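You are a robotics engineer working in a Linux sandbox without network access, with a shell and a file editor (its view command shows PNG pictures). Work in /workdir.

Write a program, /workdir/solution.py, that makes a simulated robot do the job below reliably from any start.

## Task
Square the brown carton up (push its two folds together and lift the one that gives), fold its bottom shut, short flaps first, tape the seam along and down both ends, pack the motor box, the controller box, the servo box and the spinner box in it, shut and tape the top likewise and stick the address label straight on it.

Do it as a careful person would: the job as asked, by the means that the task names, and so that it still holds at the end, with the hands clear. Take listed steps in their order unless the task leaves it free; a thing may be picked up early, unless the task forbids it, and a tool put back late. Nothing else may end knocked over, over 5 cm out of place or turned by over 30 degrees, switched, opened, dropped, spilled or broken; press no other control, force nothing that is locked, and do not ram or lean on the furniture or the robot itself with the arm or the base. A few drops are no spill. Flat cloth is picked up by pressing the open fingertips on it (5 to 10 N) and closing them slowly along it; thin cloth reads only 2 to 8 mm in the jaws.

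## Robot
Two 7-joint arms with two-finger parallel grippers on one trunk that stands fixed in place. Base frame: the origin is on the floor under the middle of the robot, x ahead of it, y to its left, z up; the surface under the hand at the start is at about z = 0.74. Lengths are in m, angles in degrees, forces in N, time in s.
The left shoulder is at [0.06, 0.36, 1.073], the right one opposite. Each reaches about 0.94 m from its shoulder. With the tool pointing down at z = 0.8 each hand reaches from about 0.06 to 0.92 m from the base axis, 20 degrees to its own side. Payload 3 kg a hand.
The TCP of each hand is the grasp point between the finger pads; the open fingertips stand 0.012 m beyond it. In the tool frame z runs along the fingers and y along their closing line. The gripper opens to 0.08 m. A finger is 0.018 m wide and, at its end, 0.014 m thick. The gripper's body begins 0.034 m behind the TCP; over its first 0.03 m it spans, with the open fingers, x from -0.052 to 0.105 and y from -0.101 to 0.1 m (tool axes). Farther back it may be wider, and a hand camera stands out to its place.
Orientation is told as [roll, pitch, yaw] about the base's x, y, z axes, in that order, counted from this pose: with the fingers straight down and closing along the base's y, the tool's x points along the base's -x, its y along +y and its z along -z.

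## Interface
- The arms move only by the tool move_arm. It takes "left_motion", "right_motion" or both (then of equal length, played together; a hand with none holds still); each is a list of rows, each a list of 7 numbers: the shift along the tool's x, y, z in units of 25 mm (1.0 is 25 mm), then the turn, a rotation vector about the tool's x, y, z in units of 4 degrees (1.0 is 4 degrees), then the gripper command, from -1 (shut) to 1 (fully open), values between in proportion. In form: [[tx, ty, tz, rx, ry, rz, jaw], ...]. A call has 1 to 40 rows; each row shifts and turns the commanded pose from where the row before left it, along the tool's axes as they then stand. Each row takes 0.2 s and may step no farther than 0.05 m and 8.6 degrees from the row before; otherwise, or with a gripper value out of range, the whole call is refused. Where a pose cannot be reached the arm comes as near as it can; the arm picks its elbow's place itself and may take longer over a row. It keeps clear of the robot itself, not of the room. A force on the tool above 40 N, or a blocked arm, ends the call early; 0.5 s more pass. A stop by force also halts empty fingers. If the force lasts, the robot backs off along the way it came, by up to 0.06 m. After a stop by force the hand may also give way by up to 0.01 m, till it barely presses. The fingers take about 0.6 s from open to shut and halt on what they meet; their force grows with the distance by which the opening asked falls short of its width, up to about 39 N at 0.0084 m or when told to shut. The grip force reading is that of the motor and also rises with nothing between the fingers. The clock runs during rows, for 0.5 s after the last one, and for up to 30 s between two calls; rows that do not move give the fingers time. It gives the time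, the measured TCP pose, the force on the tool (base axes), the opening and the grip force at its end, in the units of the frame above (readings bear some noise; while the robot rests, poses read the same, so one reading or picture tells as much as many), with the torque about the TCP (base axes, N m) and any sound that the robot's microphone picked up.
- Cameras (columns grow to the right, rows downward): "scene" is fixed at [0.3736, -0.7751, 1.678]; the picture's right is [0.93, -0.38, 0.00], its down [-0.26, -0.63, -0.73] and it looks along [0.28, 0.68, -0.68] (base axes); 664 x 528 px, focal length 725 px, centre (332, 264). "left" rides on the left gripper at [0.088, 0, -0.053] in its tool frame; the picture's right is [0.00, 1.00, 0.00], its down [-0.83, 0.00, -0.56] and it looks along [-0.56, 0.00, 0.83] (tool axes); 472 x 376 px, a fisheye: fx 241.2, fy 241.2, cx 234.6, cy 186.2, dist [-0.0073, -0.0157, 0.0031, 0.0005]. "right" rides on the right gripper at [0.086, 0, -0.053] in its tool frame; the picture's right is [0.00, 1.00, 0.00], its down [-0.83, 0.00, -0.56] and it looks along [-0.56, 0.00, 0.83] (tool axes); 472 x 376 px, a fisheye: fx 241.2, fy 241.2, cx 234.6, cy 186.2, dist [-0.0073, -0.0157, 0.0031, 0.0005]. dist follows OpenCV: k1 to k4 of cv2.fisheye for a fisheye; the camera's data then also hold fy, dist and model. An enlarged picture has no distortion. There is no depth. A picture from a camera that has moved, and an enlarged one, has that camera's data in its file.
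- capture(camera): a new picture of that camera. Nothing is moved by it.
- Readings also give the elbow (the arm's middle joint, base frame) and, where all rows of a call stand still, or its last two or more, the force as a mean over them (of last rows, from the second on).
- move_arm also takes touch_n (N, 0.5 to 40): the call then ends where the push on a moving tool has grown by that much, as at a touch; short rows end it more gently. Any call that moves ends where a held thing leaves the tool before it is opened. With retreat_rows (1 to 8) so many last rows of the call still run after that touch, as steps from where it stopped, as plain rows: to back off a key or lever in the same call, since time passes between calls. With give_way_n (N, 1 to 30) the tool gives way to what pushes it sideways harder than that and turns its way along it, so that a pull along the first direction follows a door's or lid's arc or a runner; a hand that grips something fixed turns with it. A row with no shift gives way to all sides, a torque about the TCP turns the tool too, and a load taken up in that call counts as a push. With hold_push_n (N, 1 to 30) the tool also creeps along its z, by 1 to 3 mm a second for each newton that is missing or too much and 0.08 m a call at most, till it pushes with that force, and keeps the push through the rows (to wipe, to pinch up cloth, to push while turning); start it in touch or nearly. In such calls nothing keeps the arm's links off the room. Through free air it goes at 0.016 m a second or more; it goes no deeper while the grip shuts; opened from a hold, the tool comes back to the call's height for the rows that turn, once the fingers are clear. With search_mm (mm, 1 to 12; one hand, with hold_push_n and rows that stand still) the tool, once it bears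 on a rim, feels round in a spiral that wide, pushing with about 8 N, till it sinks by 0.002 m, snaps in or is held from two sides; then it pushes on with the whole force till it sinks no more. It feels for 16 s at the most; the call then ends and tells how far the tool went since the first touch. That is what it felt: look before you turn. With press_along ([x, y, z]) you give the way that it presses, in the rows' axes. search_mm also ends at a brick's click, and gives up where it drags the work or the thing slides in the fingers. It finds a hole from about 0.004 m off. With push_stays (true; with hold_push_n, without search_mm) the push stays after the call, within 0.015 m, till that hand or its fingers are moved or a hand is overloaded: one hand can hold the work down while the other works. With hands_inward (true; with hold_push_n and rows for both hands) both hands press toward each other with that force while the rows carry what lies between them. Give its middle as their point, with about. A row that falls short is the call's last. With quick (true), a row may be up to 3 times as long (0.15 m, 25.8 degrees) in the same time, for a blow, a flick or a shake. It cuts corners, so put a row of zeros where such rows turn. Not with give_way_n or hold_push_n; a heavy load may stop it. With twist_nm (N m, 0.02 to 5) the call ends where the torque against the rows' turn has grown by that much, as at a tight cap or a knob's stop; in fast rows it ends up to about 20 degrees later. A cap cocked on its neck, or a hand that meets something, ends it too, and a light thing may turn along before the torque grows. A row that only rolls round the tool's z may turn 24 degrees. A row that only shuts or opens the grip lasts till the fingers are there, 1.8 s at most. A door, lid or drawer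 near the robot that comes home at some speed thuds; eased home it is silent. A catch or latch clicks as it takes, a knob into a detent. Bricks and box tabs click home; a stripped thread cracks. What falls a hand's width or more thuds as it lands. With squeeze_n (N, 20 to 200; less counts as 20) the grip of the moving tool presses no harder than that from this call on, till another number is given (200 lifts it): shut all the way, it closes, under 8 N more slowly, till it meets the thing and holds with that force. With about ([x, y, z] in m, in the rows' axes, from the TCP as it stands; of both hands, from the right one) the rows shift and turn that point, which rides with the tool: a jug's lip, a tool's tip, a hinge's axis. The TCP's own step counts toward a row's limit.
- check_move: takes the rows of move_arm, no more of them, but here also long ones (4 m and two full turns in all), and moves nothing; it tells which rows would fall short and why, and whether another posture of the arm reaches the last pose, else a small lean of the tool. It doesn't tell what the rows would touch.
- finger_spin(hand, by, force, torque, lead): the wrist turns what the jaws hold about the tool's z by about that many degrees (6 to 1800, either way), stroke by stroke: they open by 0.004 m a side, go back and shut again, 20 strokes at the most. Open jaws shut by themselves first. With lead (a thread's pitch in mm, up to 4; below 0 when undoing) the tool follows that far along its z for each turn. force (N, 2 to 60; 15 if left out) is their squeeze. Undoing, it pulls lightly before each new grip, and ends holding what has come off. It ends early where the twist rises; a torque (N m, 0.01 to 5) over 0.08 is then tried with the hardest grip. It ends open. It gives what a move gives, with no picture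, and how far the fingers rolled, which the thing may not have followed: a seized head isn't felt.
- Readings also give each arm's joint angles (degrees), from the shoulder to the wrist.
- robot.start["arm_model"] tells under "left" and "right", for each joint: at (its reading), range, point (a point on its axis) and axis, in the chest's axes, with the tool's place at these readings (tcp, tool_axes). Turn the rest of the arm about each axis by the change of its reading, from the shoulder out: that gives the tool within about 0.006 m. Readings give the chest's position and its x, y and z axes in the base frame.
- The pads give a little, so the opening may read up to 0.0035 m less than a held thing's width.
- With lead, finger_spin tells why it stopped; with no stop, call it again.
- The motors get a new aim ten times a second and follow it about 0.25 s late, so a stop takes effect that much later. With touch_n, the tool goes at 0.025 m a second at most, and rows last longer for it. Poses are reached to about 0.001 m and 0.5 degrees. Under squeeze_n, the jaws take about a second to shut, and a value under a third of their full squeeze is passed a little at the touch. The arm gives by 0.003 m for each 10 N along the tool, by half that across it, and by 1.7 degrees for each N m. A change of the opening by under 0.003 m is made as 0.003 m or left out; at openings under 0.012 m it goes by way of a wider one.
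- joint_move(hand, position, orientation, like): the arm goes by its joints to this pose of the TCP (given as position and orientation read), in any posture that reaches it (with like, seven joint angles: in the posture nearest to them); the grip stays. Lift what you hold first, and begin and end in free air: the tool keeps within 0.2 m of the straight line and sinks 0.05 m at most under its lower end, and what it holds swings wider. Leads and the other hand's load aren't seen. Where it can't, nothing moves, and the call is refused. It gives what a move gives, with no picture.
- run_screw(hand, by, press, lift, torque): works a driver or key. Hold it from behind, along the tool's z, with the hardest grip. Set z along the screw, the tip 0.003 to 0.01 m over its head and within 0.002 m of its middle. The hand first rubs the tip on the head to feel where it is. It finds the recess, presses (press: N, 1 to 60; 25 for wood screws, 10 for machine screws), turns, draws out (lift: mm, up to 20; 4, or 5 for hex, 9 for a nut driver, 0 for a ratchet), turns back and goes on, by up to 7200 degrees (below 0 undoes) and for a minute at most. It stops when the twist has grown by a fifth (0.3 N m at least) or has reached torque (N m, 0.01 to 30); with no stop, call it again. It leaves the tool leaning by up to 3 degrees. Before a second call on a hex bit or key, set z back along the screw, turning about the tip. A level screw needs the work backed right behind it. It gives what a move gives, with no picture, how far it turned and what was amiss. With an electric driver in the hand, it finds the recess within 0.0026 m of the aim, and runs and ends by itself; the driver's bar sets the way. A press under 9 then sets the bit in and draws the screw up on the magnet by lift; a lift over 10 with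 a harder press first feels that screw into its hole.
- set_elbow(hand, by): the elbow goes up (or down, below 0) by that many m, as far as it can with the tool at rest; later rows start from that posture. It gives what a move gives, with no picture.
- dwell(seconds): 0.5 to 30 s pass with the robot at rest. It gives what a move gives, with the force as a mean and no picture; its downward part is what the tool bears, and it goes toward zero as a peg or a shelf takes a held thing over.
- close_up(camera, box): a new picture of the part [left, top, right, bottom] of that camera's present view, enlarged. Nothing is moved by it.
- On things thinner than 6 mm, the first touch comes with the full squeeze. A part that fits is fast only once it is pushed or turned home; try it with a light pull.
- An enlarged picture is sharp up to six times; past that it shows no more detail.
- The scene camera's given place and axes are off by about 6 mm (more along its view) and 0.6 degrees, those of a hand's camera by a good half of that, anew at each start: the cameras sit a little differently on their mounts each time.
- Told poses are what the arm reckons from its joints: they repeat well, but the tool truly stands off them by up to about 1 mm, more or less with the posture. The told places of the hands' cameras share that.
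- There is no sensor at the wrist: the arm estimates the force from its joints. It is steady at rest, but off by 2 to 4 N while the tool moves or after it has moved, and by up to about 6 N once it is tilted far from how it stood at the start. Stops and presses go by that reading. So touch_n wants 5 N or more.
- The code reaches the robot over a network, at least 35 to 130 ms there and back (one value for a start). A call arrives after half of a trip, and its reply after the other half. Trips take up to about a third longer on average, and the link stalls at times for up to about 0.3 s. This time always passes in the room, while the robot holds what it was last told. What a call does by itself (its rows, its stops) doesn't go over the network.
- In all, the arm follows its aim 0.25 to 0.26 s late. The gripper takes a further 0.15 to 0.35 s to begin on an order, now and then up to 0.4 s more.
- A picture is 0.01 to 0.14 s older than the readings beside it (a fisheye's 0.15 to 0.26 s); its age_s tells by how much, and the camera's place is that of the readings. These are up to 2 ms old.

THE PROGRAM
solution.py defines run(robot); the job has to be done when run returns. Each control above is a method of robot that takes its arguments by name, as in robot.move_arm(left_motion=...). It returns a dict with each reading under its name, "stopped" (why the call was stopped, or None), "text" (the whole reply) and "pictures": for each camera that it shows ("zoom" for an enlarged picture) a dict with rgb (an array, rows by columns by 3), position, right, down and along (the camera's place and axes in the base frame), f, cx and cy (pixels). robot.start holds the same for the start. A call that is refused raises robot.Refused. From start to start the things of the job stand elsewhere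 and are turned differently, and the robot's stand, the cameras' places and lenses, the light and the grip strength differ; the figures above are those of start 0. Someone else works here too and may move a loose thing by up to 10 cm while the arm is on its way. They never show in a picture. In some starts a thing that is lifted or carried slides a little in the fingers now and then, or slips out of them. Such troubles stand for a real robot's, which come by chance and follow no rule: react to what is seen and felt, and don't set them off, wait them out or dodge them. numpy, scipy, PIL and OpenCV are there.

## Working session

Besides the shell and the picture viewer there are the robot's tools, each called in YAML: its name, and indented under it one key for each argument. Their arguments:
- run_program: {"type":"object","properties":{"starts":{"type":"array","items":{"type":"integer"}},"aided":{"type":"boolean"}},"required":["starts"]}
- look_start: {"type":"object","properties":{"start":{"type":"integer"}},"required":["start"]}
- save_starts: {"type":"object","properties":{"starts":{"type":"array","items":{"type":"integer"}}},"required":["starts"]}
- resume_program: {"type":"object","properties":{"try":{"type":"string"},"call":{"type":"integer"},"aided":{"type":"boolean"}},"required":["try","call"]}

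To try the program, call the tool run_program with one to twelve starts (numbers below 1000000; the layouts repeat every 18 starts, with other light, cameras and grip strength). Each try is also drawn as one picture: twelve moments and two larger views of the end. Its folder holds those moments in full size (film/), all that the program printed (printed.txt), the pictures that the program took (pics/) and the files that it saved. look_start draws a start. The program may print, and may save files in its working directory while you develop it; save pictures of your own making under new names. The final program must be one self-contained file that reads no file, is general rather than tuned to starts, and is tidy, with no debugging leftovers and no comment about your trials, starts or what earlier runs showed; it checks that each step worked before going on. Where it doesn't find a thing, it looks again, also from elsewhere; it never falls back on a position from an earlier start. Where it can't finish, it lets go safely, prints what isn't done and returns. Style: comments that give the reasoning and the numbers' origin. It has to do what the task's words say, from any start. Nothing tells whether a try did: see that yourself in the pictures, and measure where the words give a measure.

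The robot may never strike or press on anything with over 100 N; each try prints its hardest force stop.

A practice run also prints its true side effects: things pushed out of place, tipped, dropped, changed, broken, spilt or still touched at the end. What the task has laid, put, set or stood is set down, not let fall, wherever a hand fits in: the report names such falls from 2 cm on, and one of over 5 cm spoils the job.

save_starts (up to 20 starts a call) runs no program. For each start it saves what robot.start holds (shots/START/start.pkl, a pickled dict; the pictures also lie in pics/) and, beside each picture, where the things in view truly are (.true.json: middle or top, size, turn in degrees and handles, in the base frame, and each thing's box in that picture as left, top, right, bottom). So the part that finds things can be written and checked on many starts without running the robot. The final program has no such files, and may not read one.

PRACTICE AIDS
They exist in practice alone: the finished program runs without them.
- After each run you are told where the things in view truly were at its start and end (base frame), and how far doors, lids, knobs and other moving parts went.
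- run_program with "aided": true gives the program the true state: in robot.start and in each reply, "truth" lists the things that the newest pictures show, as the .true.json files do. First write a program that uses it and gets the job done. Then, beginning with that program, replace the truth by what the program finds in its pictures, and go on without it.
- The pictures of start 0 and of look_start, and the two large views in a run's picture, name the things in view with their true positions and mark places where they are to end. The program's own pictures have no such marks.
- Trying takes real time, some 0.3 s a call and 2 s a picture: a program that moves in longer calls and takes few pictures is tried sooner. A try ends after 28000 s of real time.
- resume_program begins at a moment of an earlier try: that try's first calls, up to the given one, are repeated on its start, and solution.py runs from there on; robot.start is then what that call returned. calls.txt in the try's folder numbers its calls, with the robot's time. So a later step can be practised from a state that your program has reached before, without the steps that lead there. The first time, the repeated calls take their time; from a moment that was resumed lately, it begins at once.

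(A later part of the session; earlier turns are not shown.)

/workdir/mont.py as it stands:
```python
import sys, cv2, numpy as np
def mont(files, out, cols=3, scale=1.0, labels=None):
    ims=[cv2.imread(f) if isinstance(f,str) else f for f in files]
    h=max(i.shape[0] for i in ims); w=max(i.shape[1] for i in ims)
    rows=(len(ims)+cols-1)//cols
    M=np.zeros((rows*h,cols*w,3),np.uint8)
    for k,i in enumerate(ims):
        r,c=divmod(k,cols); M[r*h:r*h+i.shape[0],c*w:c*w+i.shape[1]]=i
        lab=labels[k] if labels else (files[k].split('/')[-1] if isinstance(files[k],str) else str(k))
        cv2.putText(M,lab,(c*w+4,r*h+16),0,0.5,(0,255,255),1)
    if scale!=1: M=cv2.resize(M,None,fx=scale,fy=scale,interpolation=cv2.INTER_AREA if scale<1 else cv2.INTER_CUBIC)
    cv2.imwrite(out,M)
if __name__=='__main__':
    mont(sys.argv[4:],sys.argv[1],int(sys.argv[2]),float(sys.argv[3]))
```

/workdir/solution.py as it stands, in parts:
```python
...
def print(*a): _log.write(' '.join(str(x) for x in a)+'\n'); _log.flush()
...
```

View /workdir/v/a.png

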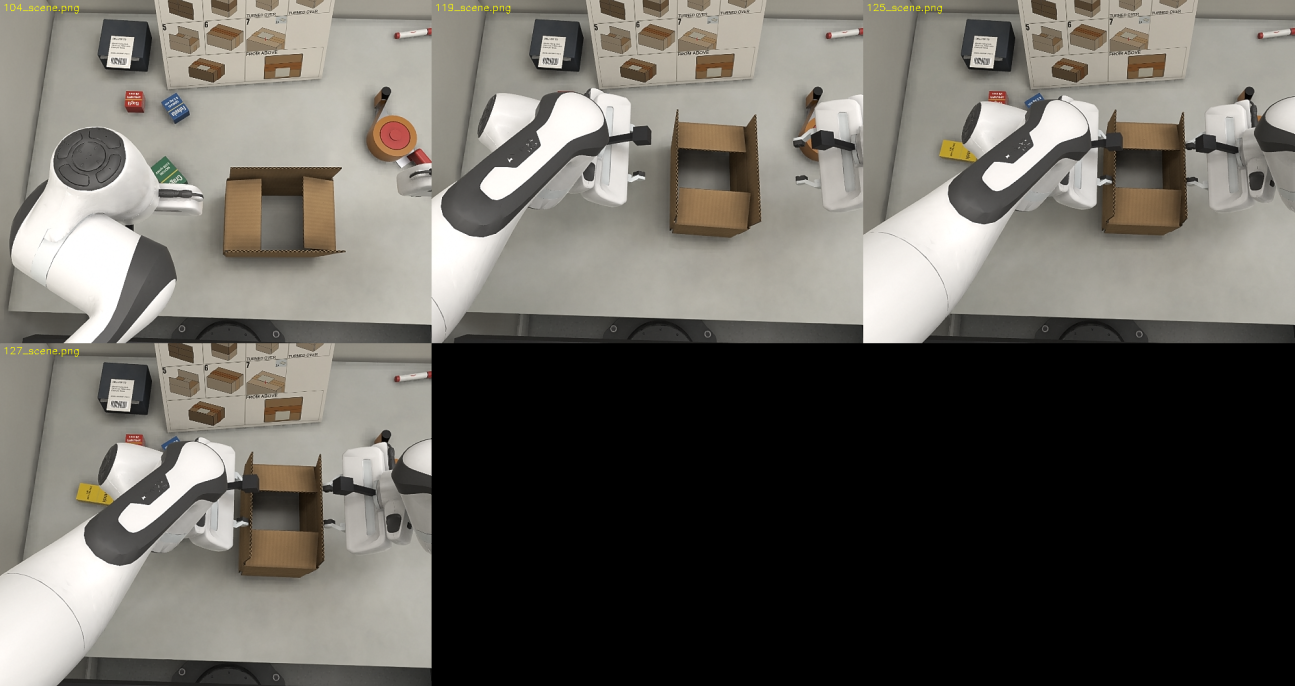

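```bash
cd /workdir; ls; cat lib0.py
```

```text
kin.py
last.sh
lib0.py
mk.sh
mont.py
pics
runs
shots
solution.py
start0
v
import numpy as np, json, cv2
from scipy.spatial.transform import Rotation as Rot
np.set_printoptions(precision=4,suppress=True,linewidth=200)
_log=open('log.txt','w')
def print(*a): _log.write(' '.join(str(x) for x in a)+'\n'); _log.flush()
R0=np.diag([-1.,1,-1])
def A(*a): return np.array(a[0] if len(a)==1 else a,float)
def unit(v): v=A(v); return v/np.linalg.norm(v)
def rot(axis,deg): return Rot.from_rotvec(unit(axis)*np.radians(deg)).as_matrix()
X,Y,Z=np.eye(3)
def ori(*rpy): return Rot.from_euler('xyz',A(*rpy),degrees=True).as_matrix()@R0
def rpy(R): return Rot.from_matrix(R@R0).as_euler('xyz',degrees=True)
def frame(z,x):
    z=unit(z); x=unit(A(x)-z*(z@A(x))); return np.column_stack([x,np.cross(z,x),z])
def ang(Ra,Rb): return np.degrees(Rot.from_matrix(Ra.T@Rb).magnitude())
def slerp(Ra,Rb,t): return Ra@Rot.from_rotvec(Rot.from_matrix(Ra.T@Rb).as_rotvec()*t).as_matrix()
class Bot:
    def __init__(s,robot):
        s.r=robot; s.s=robot.start; s.n=0
        s.jaw={h:float(np.clip(s.s[h+'_gripper_width'],0,0.08)) for h in('left','right')}
        for h in s.jaw:
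            if s.s[h+'_grasp_force']>8: s.jaw[h]=0.
        s.cmd={h:s.pose(h) for h in s.jaw}
        s.truth={t['name']:t for t in s.s.get('truth',[])}
        s.verbose=True; s.q=False; s.known=dict(s.truth)
    def pose(s,h): return A(s.s[h+'_position']),ori(s.s[h+'_orientation'])
    def force(s,h): return A(s.s[h+'_wrist_force'])
    def take(s,r):
        s.n+=1
        if 'left_position' in r: s.s=r
        if 'truth' in r: s.truth={t['name']:t for t in r['truth']}; s.known.update(s.truth)
        return r
    def dense(s,h,way,v,w):
        p,R=s.cmd[h]; j=s.jaw[h]; out=[]
        for q in way:
            p1=p if q[0] is None else A(q[0]); R1=R if len(q)<2 or q[1] is None else q[1]; j1=j if len(q)<3 or q[2] is None else q[2]
            out.append((p1,R1,j1,int(max(1,np.ceil(np.linalg.norm(p1-p)/v-1e-6),np.ceil(ang(R,R1)/w-1e-6)))))
            p,R,j=p1,R1,j1
        return out
    def move(s,left=None,right=None,v=0.04,w=8,tag='',**kw):
        ways={h:s.dense(h,x,v,w) for h,x in(('left',left),('right',right)) if x}
        m=max(len(x) for x in ways.values())
        for x in ways.values():
            while len(x)<m: x.append(x[-1][:3]+(1,))
        ns=[max(x[i][3] for x in ways.values()) for i in range(m)]
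        seq={}
        for h,x in ways.items():
            p,R=s.cmd[h]; seq[h]=[]
            for (p1,R1,j,_),n in zip(x,ns):
                seq[h]+=[(p+(p1-p)*k/n,slerp(R,R1,k/n),j) for k in range(1,n+1)]
                p,R=p1,R1
        for a in range(0,sum(ns),40):
            args={}
            for h,x in seq.items():
                p,R=s.cmd[h]; rows=[]
                for p1,R1,j in x[a:a+40]:
                    rows.append([float(c) for c in(*(R.T@(p1-p)/0.025),*(Rot.from_matrix(R.T@R1).as_rotvec(degrees=True)/4),np.clip(j/0.04-1,-1,1))])
                    p,R=p1,R1
                args[h+'_motion']=rows; s.cmd[h]=(p,R); s.jaw[h]=j
            r=s.take(s.r.move_arm(**args,**kw))
            if s.verbose: s.show(tag,list(seq))
            if r['stopped'] or 'out of reach' in r['text'] or 'hold_push_n' in kw or 'give_way_n' in kw:
                for h in seq: s.cmd[h]=s.pose(h)
            if r['stopped'] or 'out of reach' in r['text']: break
        return r
    def go(s,h,p=None,R=None,jaw=None,**kw): return s.move(**{h:[(p,R,jaw)]},**kw)
    def show(s,tag,hs=('left','right')):
        r=s.s; t=f"[{s.n}]{tag}"
        for h in hs:
            p,R=s.pose(h)
            f=lambda v,d=0:','.join(f'{x:.{d}f}' for x in v)
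            t+=f" {h[0].upper()} {f(p*1000)} e{f((p-s.cmd[h][0])*1000)} F{f(s.force(h))} w{r[h+'_gripper_width']*1000:.0f}"+(f" q{f(r[h+'_joint angles'])} E{f(A(r[h+'_elbow'])*100)}" if s.q else '')
        extra=[l for l in r['text'].split('\n') if not l.startswith(('time_s','left_','right_','chest','left joints allow','right joints allow','hardest press','stops so far'))]
        print(t,('STOP '+r['stopped'][11:75]) if r['stopped'] else '',*[e[:160] for e in extra if not e.startswith('stopped in')],'|',s.angtxt())
    def cap(s,c='scene'): return s.take(s.r.capture(camera=c))['pictures'][c]
    def zoom(s,c,box): return s.take(s.r.close_up(camera=c,box=[int(x) for x in box]))['pictures']['zoom']
    def dwell(s,t): r=s.take(s.r.dwell(seconds=t)); s.show('dwell'); return r
    def angles(s): print('    ',s.angtxt())
    def angtxt(s):
        d={''.join(w[0] for w in n[13:].replace('back','kack').split()[:2]):round(t['now']) for n,t in sorted(s.truth.items()) if 'now' in t}
        d.update({'C':f"{','.join(str(round(x*1000)) for x in t['centre'])},y{t['yaw']:.0f},t{t['tilt']}" for n,t in s.truth.items() if n=='brown carton'})
        old=getattr(s,'oldang',{}); s.oldang={**old,**d}
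        return ' '.join(f'{k}={v}' for k,v in d.items() if old.get(k,0)!=v and k not in('kw','rw'))
def campose(c,look,x):
    "tool pose that puts the hand camera at c looking along look, picture-up toward x"
    Rc=frame(look,x)@frame([-0.56,0,0.83],[0.83,0,0.56]).T
    return A(c)-Rc@A(0.087,0,-0.053),Rc

def show_truth(b,*names):
    for n,t in b.truth.items():
        if any(k in n for k in names): print('      ',{k:v for k,v in t.items() if k not in('box','moves','shut_open')})
def proj(pic,P):
    d=np.atleast_2d(P)-pic['position']; x,y,z=d@pic['right'],d@pic['down'],d@pic['along']
    if pic.get('model')=='fisheye':
        r=np.hypot(x,y)+1e-12; t=np.arctan2(r,z); k=pic['dist']; td=t*(1+k[0]*t**2+k[1]*t**4+k[2]*t**6+k[3]*t**8)
        return np.c_[pic['cx']+pic['f']*td*x/r,pic['cy']+pic['fy']*td*y/r]
    return np.c_[pic['cx']+pic['f']*x/z,pic['cy']+pic['f']*y/z]
def zoom_at(b,c,pic,P,rad):
    u,v=proj(pic,P)[0]; r=rad*pic['f']/np.linalg.norm(A(P)-pic['position']); H,W=pic['rgb'].shape[:2]
    return b.zoom(c,[max(0,u-r),max(0,v-r),min(W,u+r),min(H,v+r)])
def gunpose(c,s,psi,n=Z):
    h=np.cos(np.radians(psi))*s+np.sin(np.radians(psi))*n; t=np.cross(s,n); v=np.cross(t,h)
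    return c+0.183*h+0.037*v-0.002*t,np.column_stack([h,v,t])
def joints(b,h): print('      q',b.s[h+'_joint angles'],b.s[h+'_elbow'])
def cstate(b):
    c=b.known['brown carton']; ex=rot(Z,c['yaw'])@X; C=A(c['centre']); C[2]=0.74; return C,ex,c['yaw']
def drag(b,h,mid,yaw):
    C,ex,y0=cstate(b); M=C+0.075*ex; d=(yaw-y0+180)%360-180
    R=ori(0,0,(y0+90+90+d/2)%180-90-d/2)
    b.go(h,M+0.1*Z,R,0.08); b.go(h,M+0.03*Z); b.go(h,M+0.0205*Z,v=0.005)
    b.go(h,A(*mid,0.7605),rot(Z,d)@R,v=0.015,w=3); b.go(h,A(*mid,0.86))
def jm(b,h,p,R,like):
    r=b.take(b.r.joint_move(hand=h,position=[float(x) for x in p],orientation=[float(x) for x in rpy(R)],like=like)); b.cmd[h]=b.pose(h)
    if b.verbose: b.show('jm',[h])
SIDE={'left':1,'right':-1}
def sidehand(h,G,half,phi,kap,jaw=0.045):
    side=SIDE[h]; Rc=rot(Y,phi); k=np.radians(kap)
    z=-side*np.cos(k)*Y-np.sin(k)*(Rc@Z); R=frame(z,Rc@Z)
    return G+side*(half+0.009*abs(np.sin(k)))*Y-0.012*z,R,jaw
LIM=A([[-164,164],[-99,99],[-164,164],[6,174],[-164,164],[-33,179],[-209,119]])
LINK=A([[0,0,0],[0,0,.316],[.0825,0,0],[-.0825,0,.384],[0,0,0],[-.088,0,.107],[0,0,.1]])
def fk(h,q):
    p=A(0.06,0.36*SIDE[h],1.073); R=np.eye(3); P=[]; Ax=[]
    for i in range(7):
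        c,s=np.cos(np.radians(q[i])),np.sin(np.radians(q[i]))
        P.append(p); Ax.append(R[:,1] if i%2 else -SIDE[h]*R[:,2])
        if i%2: R=R@A([[c,0,s],[0,1,0],[-s,0,c]])
        else: s*=-SIDE[h]; R=R@A([[c,-s,0],[s,c,0],[0,0,1]])
        p=p+R@LINK[i]
    return p,R,A(P),A(Ax)
def ik(h,p,R,q,ey=None,it=70):
    q=A(q)
    for k in range(it):
        pp,RR,P,Ax=fk(h,q)
        e=np.r_[p-pp,0.3*Rot.from_matrix(R@RR.T).as_rotvec()]
        J=np.r_[np.cross(Ax,pp-P).T,0.3*Ax.T]
        Ji=J.T@np.linalg.inv(J@J.T+1e-4*np.eye(6)); d=np.degrees(Ji@e)
        if k<it-8:
            Je=np.cross(Ax,P[3]-P).T; Je[:,3:]=0
            u=(q-LIM.mean(1))/(np.ptp(LIM,axis=1)/2)
            g=Je[2]*100 if ey is None else Je[1]*(ey-P[3][1])*500
            d+=(np.eye(7)-Ji@J)@(g-20*u**15-0.1*q*A(0,0,1,0,0,0,0))
        q=np.clip(q+d/max(1,abs(d).max()/20),*LIM.T)
    return q,np.linalg.norm(e),np.minimum(q-LIM[:,0],LIM[:,1]-q).min()
def posture(h,p,R,ey=None):
    a=-SIDE[h]*np.degrees(np.arctan2(p[1]-0.36*SIDE[h],p[0]-0.06)); out=[]
    for q5,q7 in((0,0),(0,-130),(80,-130),(80,20),(-80,-100),(-80,50)):
        q,e,m=ik(h,p,R,[a,10,0,125,q5,60,q7],ey)
        if e<1e-3: out.append((min(m,25)-0.2*abs(q[2]),q))
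        if out and out[-1][0]>20: break
    return max(out,key=lambda o:o[0])[1] if out else None
def fly(b,h,p,R,jaw=None,ey=None):
    q=posture(h,A(p),R,ey); jm(b,h,p,R,[float(x) for x in q])
    if jaw is not None and abs(jaw-b.jaw[h])>0.002: b.go(h,jaw=jaw)
```

```bash
cd /workdir; ls runs; for n in 018 020 023 024; do echo "=== $n"; sed -n '/^def run/,$p' runs/${n}_start15/solution.py; done; cat mk.sh last.sh; tail -15 runs/024_start15/calls.txt
```

```text
002_start1
003_start14
004_start14
005_start9
006_start15
007_start15
008_start15
009_start15
010_start15
011_start15
012_start15
013_start15
014_start15
015_start15
016_start15
017_start15
018_start15
019_start15
020_start15
021_start15
022_start15
023_start15
024_start15
=== 018
def run(robot):
    b=Bot(robot); b.q=False
    C,ex,yaw=cstate(b)
    lf=C-0.11*ex; B=C+0.11*ex
    R=ori(0,0,-90); w=0.08; g=12
    RR=ori(g,0,0); d=RR[:,2]; o=-RR[:,1]
    def stop(beta,x):
        RL=rot(X,-beta)@R
        tip=RL@A(-0.009,0,0.012); low=RL@A(0.009,0,0.012)
        pl=lf-tip+x*ex; pl[2]=0.7425-low[2]
        return pl,RL
    def notch(th,de=0,dz=0):
        t=np.radians(th); K=B+0.150*(np.cos(t)*ex+np.sin(t)*Z)+0.007*Z+0.005*ex
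        dep=0.005+0.006*min(1,th/40)
        O=K-dep*Z-dep*min(np.tan(np.radians(g)),1/np.tan(t))*ex
        return O-w/2*o-0.012*d+de*ex+dz*Z,RR,w
    b.move(left=[(stop(0,-0.01)[0]+0.1*Z,R,0.03)],right=[notch(2,0.015,0.1)])
    b.move(left=[(stop(0,-0.01)[0]+0.02*Z,)],right=[notch(2,0.015,0.02)])
    b.move(left=[stop(4,-0.005)],right=[notch(2,0.012)],v=0.01)
    b.move(left=[stop(4,0.013)],right=[notch(2,-0.015)],v=0.003)
    for a in (5,8,15,20,30,45,60,70,83):
        relax=0.013*np.clip((a-6)/18,0,1)
        b.move(right=[notch(a,relax-0.015)],left=[stop(np.clip(a-40,4,32),0.013-relax)],v=0.01,w=3)
    b.go('right',b.cmd['right'][0]-0.02*Z,touch_n=6,v=0.01)
    b.go('right',b.cmd['right'][0]-0.003*Z,v=0.002)
    off=b.cmd['right'][0]-notch(83)[0]; print(off)
    b.cap('scene')
    pl,Rl=b.cmd['left']
    b.go('left',pl-0.01*ex+0.01*Z,v=0.005)
    b.go('left',pl-0.1*ex+0.07*Z,ori(0,0,-90)); b.go('left',pl-0.15*ex+0.2*Z,ori(0,0,-90))
    P=lambda th:b.cmd0+0.15*(np.cos(np.radians(th))*ex+np.sin(np.radians(th))*Z)
    b.cmd0=b.cmd['right'][0]-0.15*(np.cos(np.radians(83))*ex+np.sin(np.radians(83))*Z)
    for a in (90,100,110,120,130,140,130,120,110,100,90):
        b.go('right',P(a)+(0.004*Z if b.n>24 else 0),v=0.01)
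        if a==140: b.cap('scene')
    b.go('right',b.cmd['right'][0]+0.05*ex+0.05*Z,v=0.01)
    b.dwell(2); b.cap('scene');b.dwell(20)
=== 020
def run(robot):
    b=Bot(robot); b.q=True
    G=A(0.465,-0.090,0.818); half=0.1135
    LK={'left':[23,18,0,144,105,62,19],'right':[1,15,0,149,85,69,17]}
    for h in SIDE:
        p,R,j=sidehand(h,G+0.15*Z,half+0.06,0,22); jm(b,h,p,R,LK[h])
    both=lambda G,half,phi,**k:b.move(**{h:[sidehand(h,G,half,phi,22)] for h in SIDE},**k)
    both(G,half+0.03,0); both(G,half+0.004,0,v=0.01); both(G,half-0.005,0,v=0.003)
    both(G+0.085*Z,half-0.005,0,v=0.02)
    G1=A(0.44,-0.08,0.74+0.165)
    b.move(**{h:[sidehand(h,G1,half-0.005,f,22) for f in range(0,91,6)] for h in SIDE})
    b.cap('scene')
    G1[2]=0.74+0.126
    both(G1,half-0.005,90,v=0.01); both(G1,half+0.005,90,v=0.003); both(G1,half+0.04,90); both(G1+0.2*Z,half+0.06,90)
    b.cap('scene')
=== 023
def run(robot):
    b=Bot(robot); b.q=False
    b.move(left=[(A(0.45,0.15,0.93),)],right=[(A(0.445,-0.3,0.93),)])
    fly(b,'left',A(0.44,0.12,1.05),ori(0,0,0),0.08); fly(b,'right',A(0.44,-0.28,1.05),ori(0,0,0),0.08)
    b.cap('scene')
    M=A(0.441,-0.0785,0.910)
    def at(u,z,**k): b.move(**{h:[(M+SIDE[h]*((0.1115-u+0.04)*Y-0.02*X)+(z+0.012)*Z,)] for h in SIDE},**k)
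    for u,z in((-0.035,0.1),(-0.035,0.05),(-0.012,0.05),(0.0,0.05),(0.01,0.047),(0.02,0.04),(0.025,0.03),(0.025,0.015),(0.025,0.003)):
        at(u,z,v=0.01)
    b.cap('scene')
    for u,z in((0.025,0.03),(0.02,0.09),(0.025,0.03),(0.025,0.003),(0.025,-0.004),(0.025,-0.011),(0.025,-0.018),(0.023,-0.022),(0.025,0),(0.025,0.03),(0.0,0.09)):
        at(u,z,v=0.01)
        if b.s['stopped']: break
    at(0,0.1);at(-0.1,0.15); b.cap('scene')
=== 024
def run(robot):
    b=Bot(robot); b.q=False
    M=A(0.44,-0.0785,0.972); P=M+0.078*X; R=ori(0,0,-88)
    fly(b,'left',P+0.08*Z,R,0.05); b.go('left',P); b.go('left',jaw=0); b.dwell(0.5)
    M1=A(0.53,-0.08,0.972)
    b.move(left=[(M+(M1-M)*t+0.078*(rot(Z,90*t)@X),rot(Z,88*t)@R) for t in np.linspace(0,1,19)])
    b.go('left',jaw=0.05); b.go('left',b.cmd['left'][0]+0.08*Z); 
    M=A(0.53,-0.08,0.912)
    def hp(h,u,z,k=40):
        p,R,j=sidehand(h,M+z*Z,0.077-u,0,k,0.06); return p,R,j
    for h in SIDE: fly(b,h,*hp(h,-0.06,0.09))
    b.cap('scene')
    for u,z in((-0.02,0.06),(-0.0,0.06),(0.005,0.06),(0.01,0.059),(0.02,0.056),(0.03,0.05),(0.04,0.04),(0.048,0.03),(0.052,0.02),(0.054,0.01),(0.054,0.005)):
        b.move(**{h:[hp(h,u,z)] for h in SIDE},v=0.01)
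        if b.s['stopped'] or abs(b.force('left')).max()>25: break
    b.cap('scene')
    b.move(**{h:[hp(h,0.04,0.05),hp(h,0,0.08),hp(h,-0.08,0.1)] for h in SIDE},v=0.015)
    b.cap('scene')
#!/bin/bash
cat /workdir/lib0.py - > /workdir/solution.py
#!/bin/bash
# last.sh [cols scale [glob]] : print log of the newest run, montage of its pictures
cd /workdir; d=$(ls -d runs/* | tail -1); echo $d; cat $d/log.txt 2>/dev/null | cut -c1-260; tail -5 $d/printed.txt | cut -c1-300
if [ -n "$1" ]; then python3 mont.py v/a.png $1 $2 $(ls $d/pics/*${3}*.png | grep -v 000_); fi
88 137.6 s move_arm
89 138.6 s move_arm
90 141.0 s joint_move
91 142.0 s move_arm
92 144.2 s joint_move
93 145.4 s move_arm
94 145.5 s capture
95 147.3 s move_arm
96 148.3 s move_arm
97 149.1 s move_arm
98 149.8 s move_arm
99 150.8 s move_arm
100 150.9 s capture
101 151.9 s move_arm
102 152.0 s capture
```

```bash
cd /workdir; cat runs/024_start15/log.txt | cut -c1-200; cat runs/023_start15/log.txt | cut -c1-200; ls runs/024_start15 runs/024_start15/pics v
```

```text
[1]jm L 518,-79,1052 e0,0,0 F-0,-0,1 w79  | kb=-1 fb=-1 lb=67 lw=88 rb=67 C=363,-78,864,y-88,t90
[2] L 518,-79,1052 e0,0,-0 F-0,0,2 w50  | 
[3] L 518,-78,973 e-0,0,1 F-2,-2,1 w50  | 
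[4] L 518,-78,972 e-0,0,0 F-2,-2,0 w3  | kb=0 lw=87 C=364,-78,864,y-88,t90
[5]dwell L 518,-78,972 e-0,0,0 F-2,-2,0 w3 R 460,-331,1072 e-0,0,1 F1,-0,-1 w80  | 
[6] L 530,-2,972 e0,0,0 F2,-1,1 w3  | C=524,-155,864,y0,t90
[7] L 530,-2,972 e0,0,0 F1,-0,1 w50  | C=525,-155,864,y0,t90
[8] L 530,-2,1052 e0,0,0 F0,-1,-1 w50  | 
[9]jm L 530,72,1010 e0,0,0 F-0,-4,1 w50  | 
[10] L 530,72,1010 e0,0,-0 F-1,-3,1 w60  | 
[11]jm R 530,-232,1010 e0,0,0 F-2,-1,-1 w80  | ft=1
[12] R 530,-232,1010 e0,-0,0 F-2,-1,-0 w60  | 
[14] L 530,32,979 e0,0,-1 F0,-2,1 w60 R 530,-192,980 e-0,-0,0 F-0,-2,-0 w60  | 
[15] L 530,12,979 e-0,0,-0 F0,-2,-0 w60 R 530,-171,980 e0,1,-0 F-1,-1,-1 w60  | kb=1 fb=1 lw=88 C=525,-157,864,y0,t90
[16] L 530,8,980 e0,1,-0 F0,2,2 w60 R 530,-167,980 e0,-0,0 F0,-5,-1 w60  | kb=5 fb=5 lw=89 C=528,-157,864,y0,t90
[17] L 530,5,979 e0,3,0 F-2,7,3 w60 R 531,-165,980 e1,-3,1 F0,-10,1 w60  | kb=7 fb=7 lw=90 C=529,-157,864,y0,t90
[18] L 533,4,979 e3,12,3 F-5,27,8 w60 R 533,-165,979 e3,-13,4 F-2,-28,7 w60  | C=530,-157,864,y0,t90
[20] L 535,5,980 e5,-87,-40 F-1,3,3 w60 R 534,-166,980 e4,86,-40 F1,-6,-0 w60 STOP row 2 (left hand): the force on the tool passed its limit at 56  | C=532,-158,864,y-1,t90
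[1] L 451,150,930 e1,-0,-0 F2,-2,-0 w44 R 445,-300,930 e-0,0,0 F-2,0,-0 w45  | lw=76 C=366,-61,864,y-89,t90
[2]jm L 440,120,1050 e0,0,0 F0,-3,-1 w44  | 
[3] L 440,120,1050 e0,0,0 F-0,-2,-0 w79  | 
[4]jm R 440,-280,1050 e0,0,0 F0,-1,-2 w45  | 
[5] R 440,-280,1050 e0,-0,0 F-0,-1,-2 w80  | 
[7] L 421,108,1022 e0,0,-0 F1,-0,0 w79 R 461,-265,1022 e0,0,-0 F0,-0,-0 w80  | 
[8] L 421,108,972 e0,0,-0 F-1,-1,2 w79 R 461,-265,971 e0,0,-1 F1,-2,1 w80  | 
[9] L 421,85,972 e-0,-0,-0 F0,2,0 w79 R 460,-242,973 e-1,1,1 F1,-3,1 w80  | lb=10 lw=83 rb=8 C=364,-68,864,y-89,t90
[10] L 421,74,972 e-0,1,-0 F0,6,1 w79 R 461,-232,972 e0,-2,0 F1,-7,0 w79  | lb=14 lw=91 rb=15 C=364,-83,864,y-88,t90
[11] L 421,65,968 e0,2,-1 F-1,6,2 w79 R 461,-221,969 e-0,-1,-0 F1,-6,1 w79  | lb=25 lw=93 rb=25 C=365,-85,864,y-88,t90
[12] L 422,54,962 e1,1,0 F0,4,2 w79 R 461,-211,963 e0,-1,1 F1,-6,2 w79  | lb=38 rb=39 C=365,-86,864,y-88,t90
[13] L 422,47,955 e1,-1,3 F1,1,8 w79 R 461,-205,955 e-0,0,3 F0,-1,7 w80  | lb=49 rb=49
[14] L 422,46,941 e1,-2,4 F-1,-3,7 w80 R 462,-204,940 e1,1,3 F-1,2,8 w80  | kb=-1 fb=-1 lb=64 rb=64
[15] L 422,46,929 e1,-3,4 F-0,-5,9 w80 R 462,-203,929 e1,2,4 F1,2,8 w80  | kb=-2 fb=-2 lb=79 rb=79
[17] L 421,48,952 e0,0,-1 F0,0,-0 w79 R 461,-206,952 e-0,-0,-1 F1,-2,-2 w80  | lb=53 rb=52 C=364,-85,864,y-88,t90
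[18] L 421,53,1012 e0,-0,-0 F1,-1,-0 w79 R 461,-210,1012 e-0,0,0 F-0,-1,-2 w80  | lb=38 lw=92 rb=38 C=364,-86,864,y-87,t90
[19] L 421,48,952 e0,0,0 F1,-1,3 w79 R 461,-206,952 e0,-0,0 F0,1,3 w80  | lb=52 rb=52
[20] L 422,46,928 e1,-2,3 F-0,-5,8 w80 R 462,-204,928 e1,2,3 F1,2,6 w80  | lb=80 rb=80
[21] L 422,46,921 e1,-2,3 F-1,-5,9 w80 R 462,-203,922 e1,2,3 F1,4,8 w80  | fb=-1 lb=91 rb=91
[22] L 422,46,914 e1,-2,3 F-0,-4,8 w80 R 462,-204,914 e1,1,3 F2,3,7 w80  | lb=107 rb=106
[23] L 422,47,907 e1,-1,3 F0,-1,9 w79 R 462,-205,907 e1,0,3 F0,-2,7 w80  | lb=123 rb=122
[24] L 421,49,902 e0,-1,2 F-2,-1,8 w80 R 462,-206,903 e1,1,3 F3,-0,8 w80  | lb=132 rb=131
[25] L 421,48,922 e0,-0,-0 F-1,0,-1 w80 R 461,-205,922 e0,-0,0 F2,-0,0 w80  | kb=-1 lb=91 lw=88 rb=89 C=363,-78,864,y-88,t90
[26] L 421,48,951 e-0,-0,-1 F0,-1,-1 w79 R 461,-206,952 e-0,-0,0 F0,-0,-1 w80  | lb=67 rb=67
[27] L 421,73,1012 e0,-0,-0 F-2,-1,-1 w79 R 461,-231,1012 e0,-1,-0 F1,-1,-2 w80  | 
[28] L 422,73,1022 e1,-0,0 F0,-2,-1 w79 R 461,-231,1022 e0,-1,0 F0,-1,-2 w80  | 
[29] L 420,173,1071 e-1,-0,-1 F-1,-2,-0 w79 R 461,-331,1071 e-0,-1,-1 F0,-1,-1 w80  | 
runs/024_start15:
calls.txt
film
film.png
log.txt
pics
printed.txt
solution.py

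runs/024_start15/pics:
104_scene.json
104_scene.png
119_scene.json
119_scene.png
125_scene.json
125_scene.png
127_scene.json
127_scene.png

v:
a.png
b.png
```

View /workdir/start0/pics/000_scene.png

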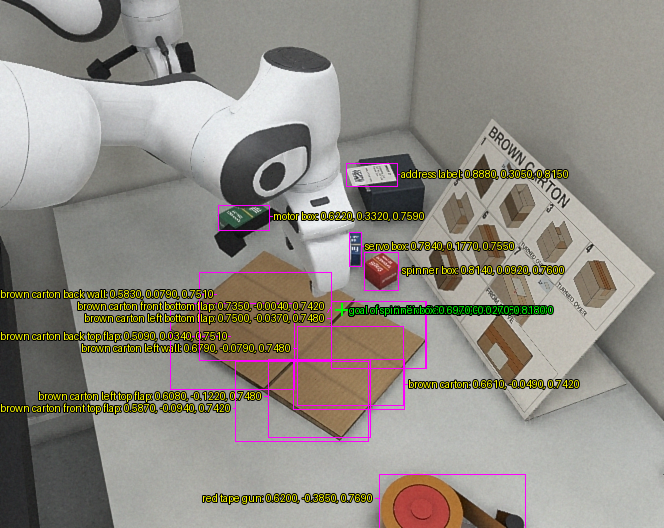

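```bash
cd /workdir; grep -l "gunpose(" runs/*/solution.py | head -3; for n in 004_start14 005_start9; do echo "=== $n"; sed -n '/^def run/,$p' runs/${n}/solution.py; done; sed -n '80,90p' runs/024_start15/calls.txt; python3 -c "
import json
for t in json.load(open('shots/15/pics/000_scene.true.json'))['things'] if 0 else json.load(open('shots/15/pics/000_scene.true.json')):
    print(t if isinstance(t,str) else {k:v for k,v in t.items() if k not in ('box',)})
" | cut -c1-330 | grep -v "flap\|wall"
```

```text
runs/010_start15/solution.py
runs/011_start15/solution.py
runs/012_start15/solution.py
=== 004_start14
def run(robot):
    b=Bot(robot)
    print(b.truth.keys())
    g=A(0.738,-0.27,0.769)
    b.go('right',*campose(g+[0,0,0.33],-Z,-X)); b.zoom('right',[105,56,365,316])
    n=A(0.875,-0.315,0.769)
    b.go('right',*campose(n+[0,0,0.20],-Z,-X)); b.zoom('right',[175,126,295,246])
    b.go('right',*campose(n+[0,-0.12,0.15],[0,.12,-.15],-X)); b.zoom('right',[175,126,295,246])
    b.go('right',*campose(n+[0,-0.17,0.09],[0,.17,-.09],-X)); b.zoom('right',[155,106,315,266])
    b.go('right',[0.5,-0.4,0.9],ori(0,0,0),0)
    b.go('right',[0.5,-0.4,0.77])
    print(b.go('right',[0.5,-0.4,0.745],touch_n=6)['text'])
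    b.go('right'); b.go('right')
    b.go('right',b.cmd['right'][0]-[0,0,0.004],v=0.002)
    for i in range(3): b.move(right=[(None,)]*3)
    b.dwell(1)
    b.go('right',b.cmd['right'][0]+[0,0,0.03])
    b.move(right=[(None,)]*3)
    print(robot.check_move(right_motion=[[0,0,-4,0,0,0,1],[-20,0,0,0,0,0,1]]))
    b.angles()
=== 005_start9
def run(robot):
    b=Bot(robot)
    c=b.truth['brown carton']; yaw=c['yaw']; ex=rot(Z,yaw)@X; C=A(c['centre']); C[2]=0.74
    lf=C-0.11*ex; rf=C+0.26*ex
    Ro=ori(0,0,yaw+90)
    b.move(left=[(lf-0.025*ex+0.12*Z,Ro,0)],right=[(rf+0.025*ex+0.12*Z,Ro,0)])
    b.move(left=[(lf-0.025*ex+0.025*Z,)],right=[(rf+0.025*ex+0.025*Z,)])
    b.go('left',lf-0.025*ex+0.005*Z,touch_n=6)
    b.go('left')
    b.go('left',b.cmd['left'][0]-0.003*Z);b.go('left');b.go('left')
    b.go('left',b.cmd['left'][0]+0.006*Z)
    b.go('right',rf+0.025*ex+0.005*Z,touch_n=6)
    b.go('right',b.cmd['right'][0]+0.003*Z)
    b.cap('scene'); b.zoom('right',[150,130,320,300]); b.zoom('left',[150,130,320,300]); b.cap('right')
    show_truth(b,'carton')
    p=b.cmd['right'][0]
    b.go('right',p-0.05*ex,touch_n=8,v=0.003); b.angles()
    b.zoom('right',[150,130,320,300])
    for i in range(4):
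        b.go('right',b.cmd['right'][0]-0.0005*ex+0.003*Z,v=0.002); b.show('',['left']);b.angles()
    b.zoom('right',[150,130,320,300]);b.cap('scene')
80 124.0 s move_arm
81 124.1 s capture
82 126.6 s joint_move
83 127.8 s move_arm
84 129.0 s move_arm
85 130.7 s move_arm
86 131.8 s dwell
87 136.2 s move_arm
88 137.6 s move_arm
89 138.6 s move_arm
90 141.0 s joint_move
time_s
things
```

```bash
cd /workdir; for n in 006 007 008 009; do grep -l "tape gun" runs/${n}_start15/solution.py; done; sed -n '/^def run/,$p' runs/008_start15/solution.py | head -40; python3 -c "
import json
for t in json.load(open('shots/15/pics/000_scene.true.json'))['things']:
    print({k:v for k,v in t.items() if k not in ('box',)})
" | cut -c1-400 | grep -v "flap\|wall"
```

```text
runs/009_start15/solution.py
def run(robot):
    b=Bot(robot); sc=b.s['pictures']['scene']; out=[]
    b.go('right',[0.5,-0.45,1.0])
    p=A(0.62,-0.02,1.0); d=unit(p+0.1*Y-sc['position']); z=unit(-Y+d*d[1]); s=np.cross(d,z)
    for x,j in ((-d,0),(s,0),(-s,0),(-d,0.08)):
        R=frame(z,x)
        b.go('left',p,R,j); b.dwell(0.5)
        q,R=b.pose('left'); out.append((q,R,zoom_at(b,'scene',sc,q-0.1*z,0.16)))
    pickle.dump(out,open('hand.pkl','wb'))
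{'name': 'brown carton', 'centre': [0.557, -0.014, 0.742], 'size': [0.22, 0.096, 0.004], 'yaw': -97.0, 'tilt': 0, 'foot_top_z': [0.74, 0.743]}
{'name': 'motor box', 'centre': [0.553, 0.176, 0.759], 'size': [0.052, 0.085, 0.038], 'yaw': 133.0, 'tilt': 0, 'foot_top_z': [0.74, 0.778]}
{'name': 'brown carton inside', 'top': [0.515, -0.009, 0.818], 'size': [0.208, 0.138], 'yaw': -97.0}
{'name': 'controller box', 'centre': [0.615, 0.366, 0.752], 'size': [0.045, 0.095, 0.024], 'yaw': 172.0, 'tilt': 0, 'foot_top_z': [0.74, 0.764]}
{'name': 'servo box', 'centre': [0.74, 0.17, 0.755], 'size': [0.048, 0.062, 0.03], 'yaw': 126.0, 'tilt': 0, 'foot_top_z': [0.74, 0.77]}
{'name': 'spinner box', 'centre': [0.753, 0.278, 0.76], 'size': [0.044, 0.044, 0.04], 'yaw': 90.0, 'tilt': 0, 'foot_top_z': [0.74, 0.78]}
{'name': 'address label', 'centre': [0.868, 0.314, 0.815], 'size': [0.06, 0.09, 0.0], 'yaw': -92.0, 'tilt': 0, 'foot_top_z': [0.814, 0.816]}
{'name': 'red tape gun', 'centre': [0.641, -0.413, 0.769], 'size': [0.307, 0.125, 0.058], 'yaw': 35.0, 'tilt': 0, 'foot_top_z': [0.74, 0.798], 'handles': [[0.575, -0.481, 0.769]]}
```

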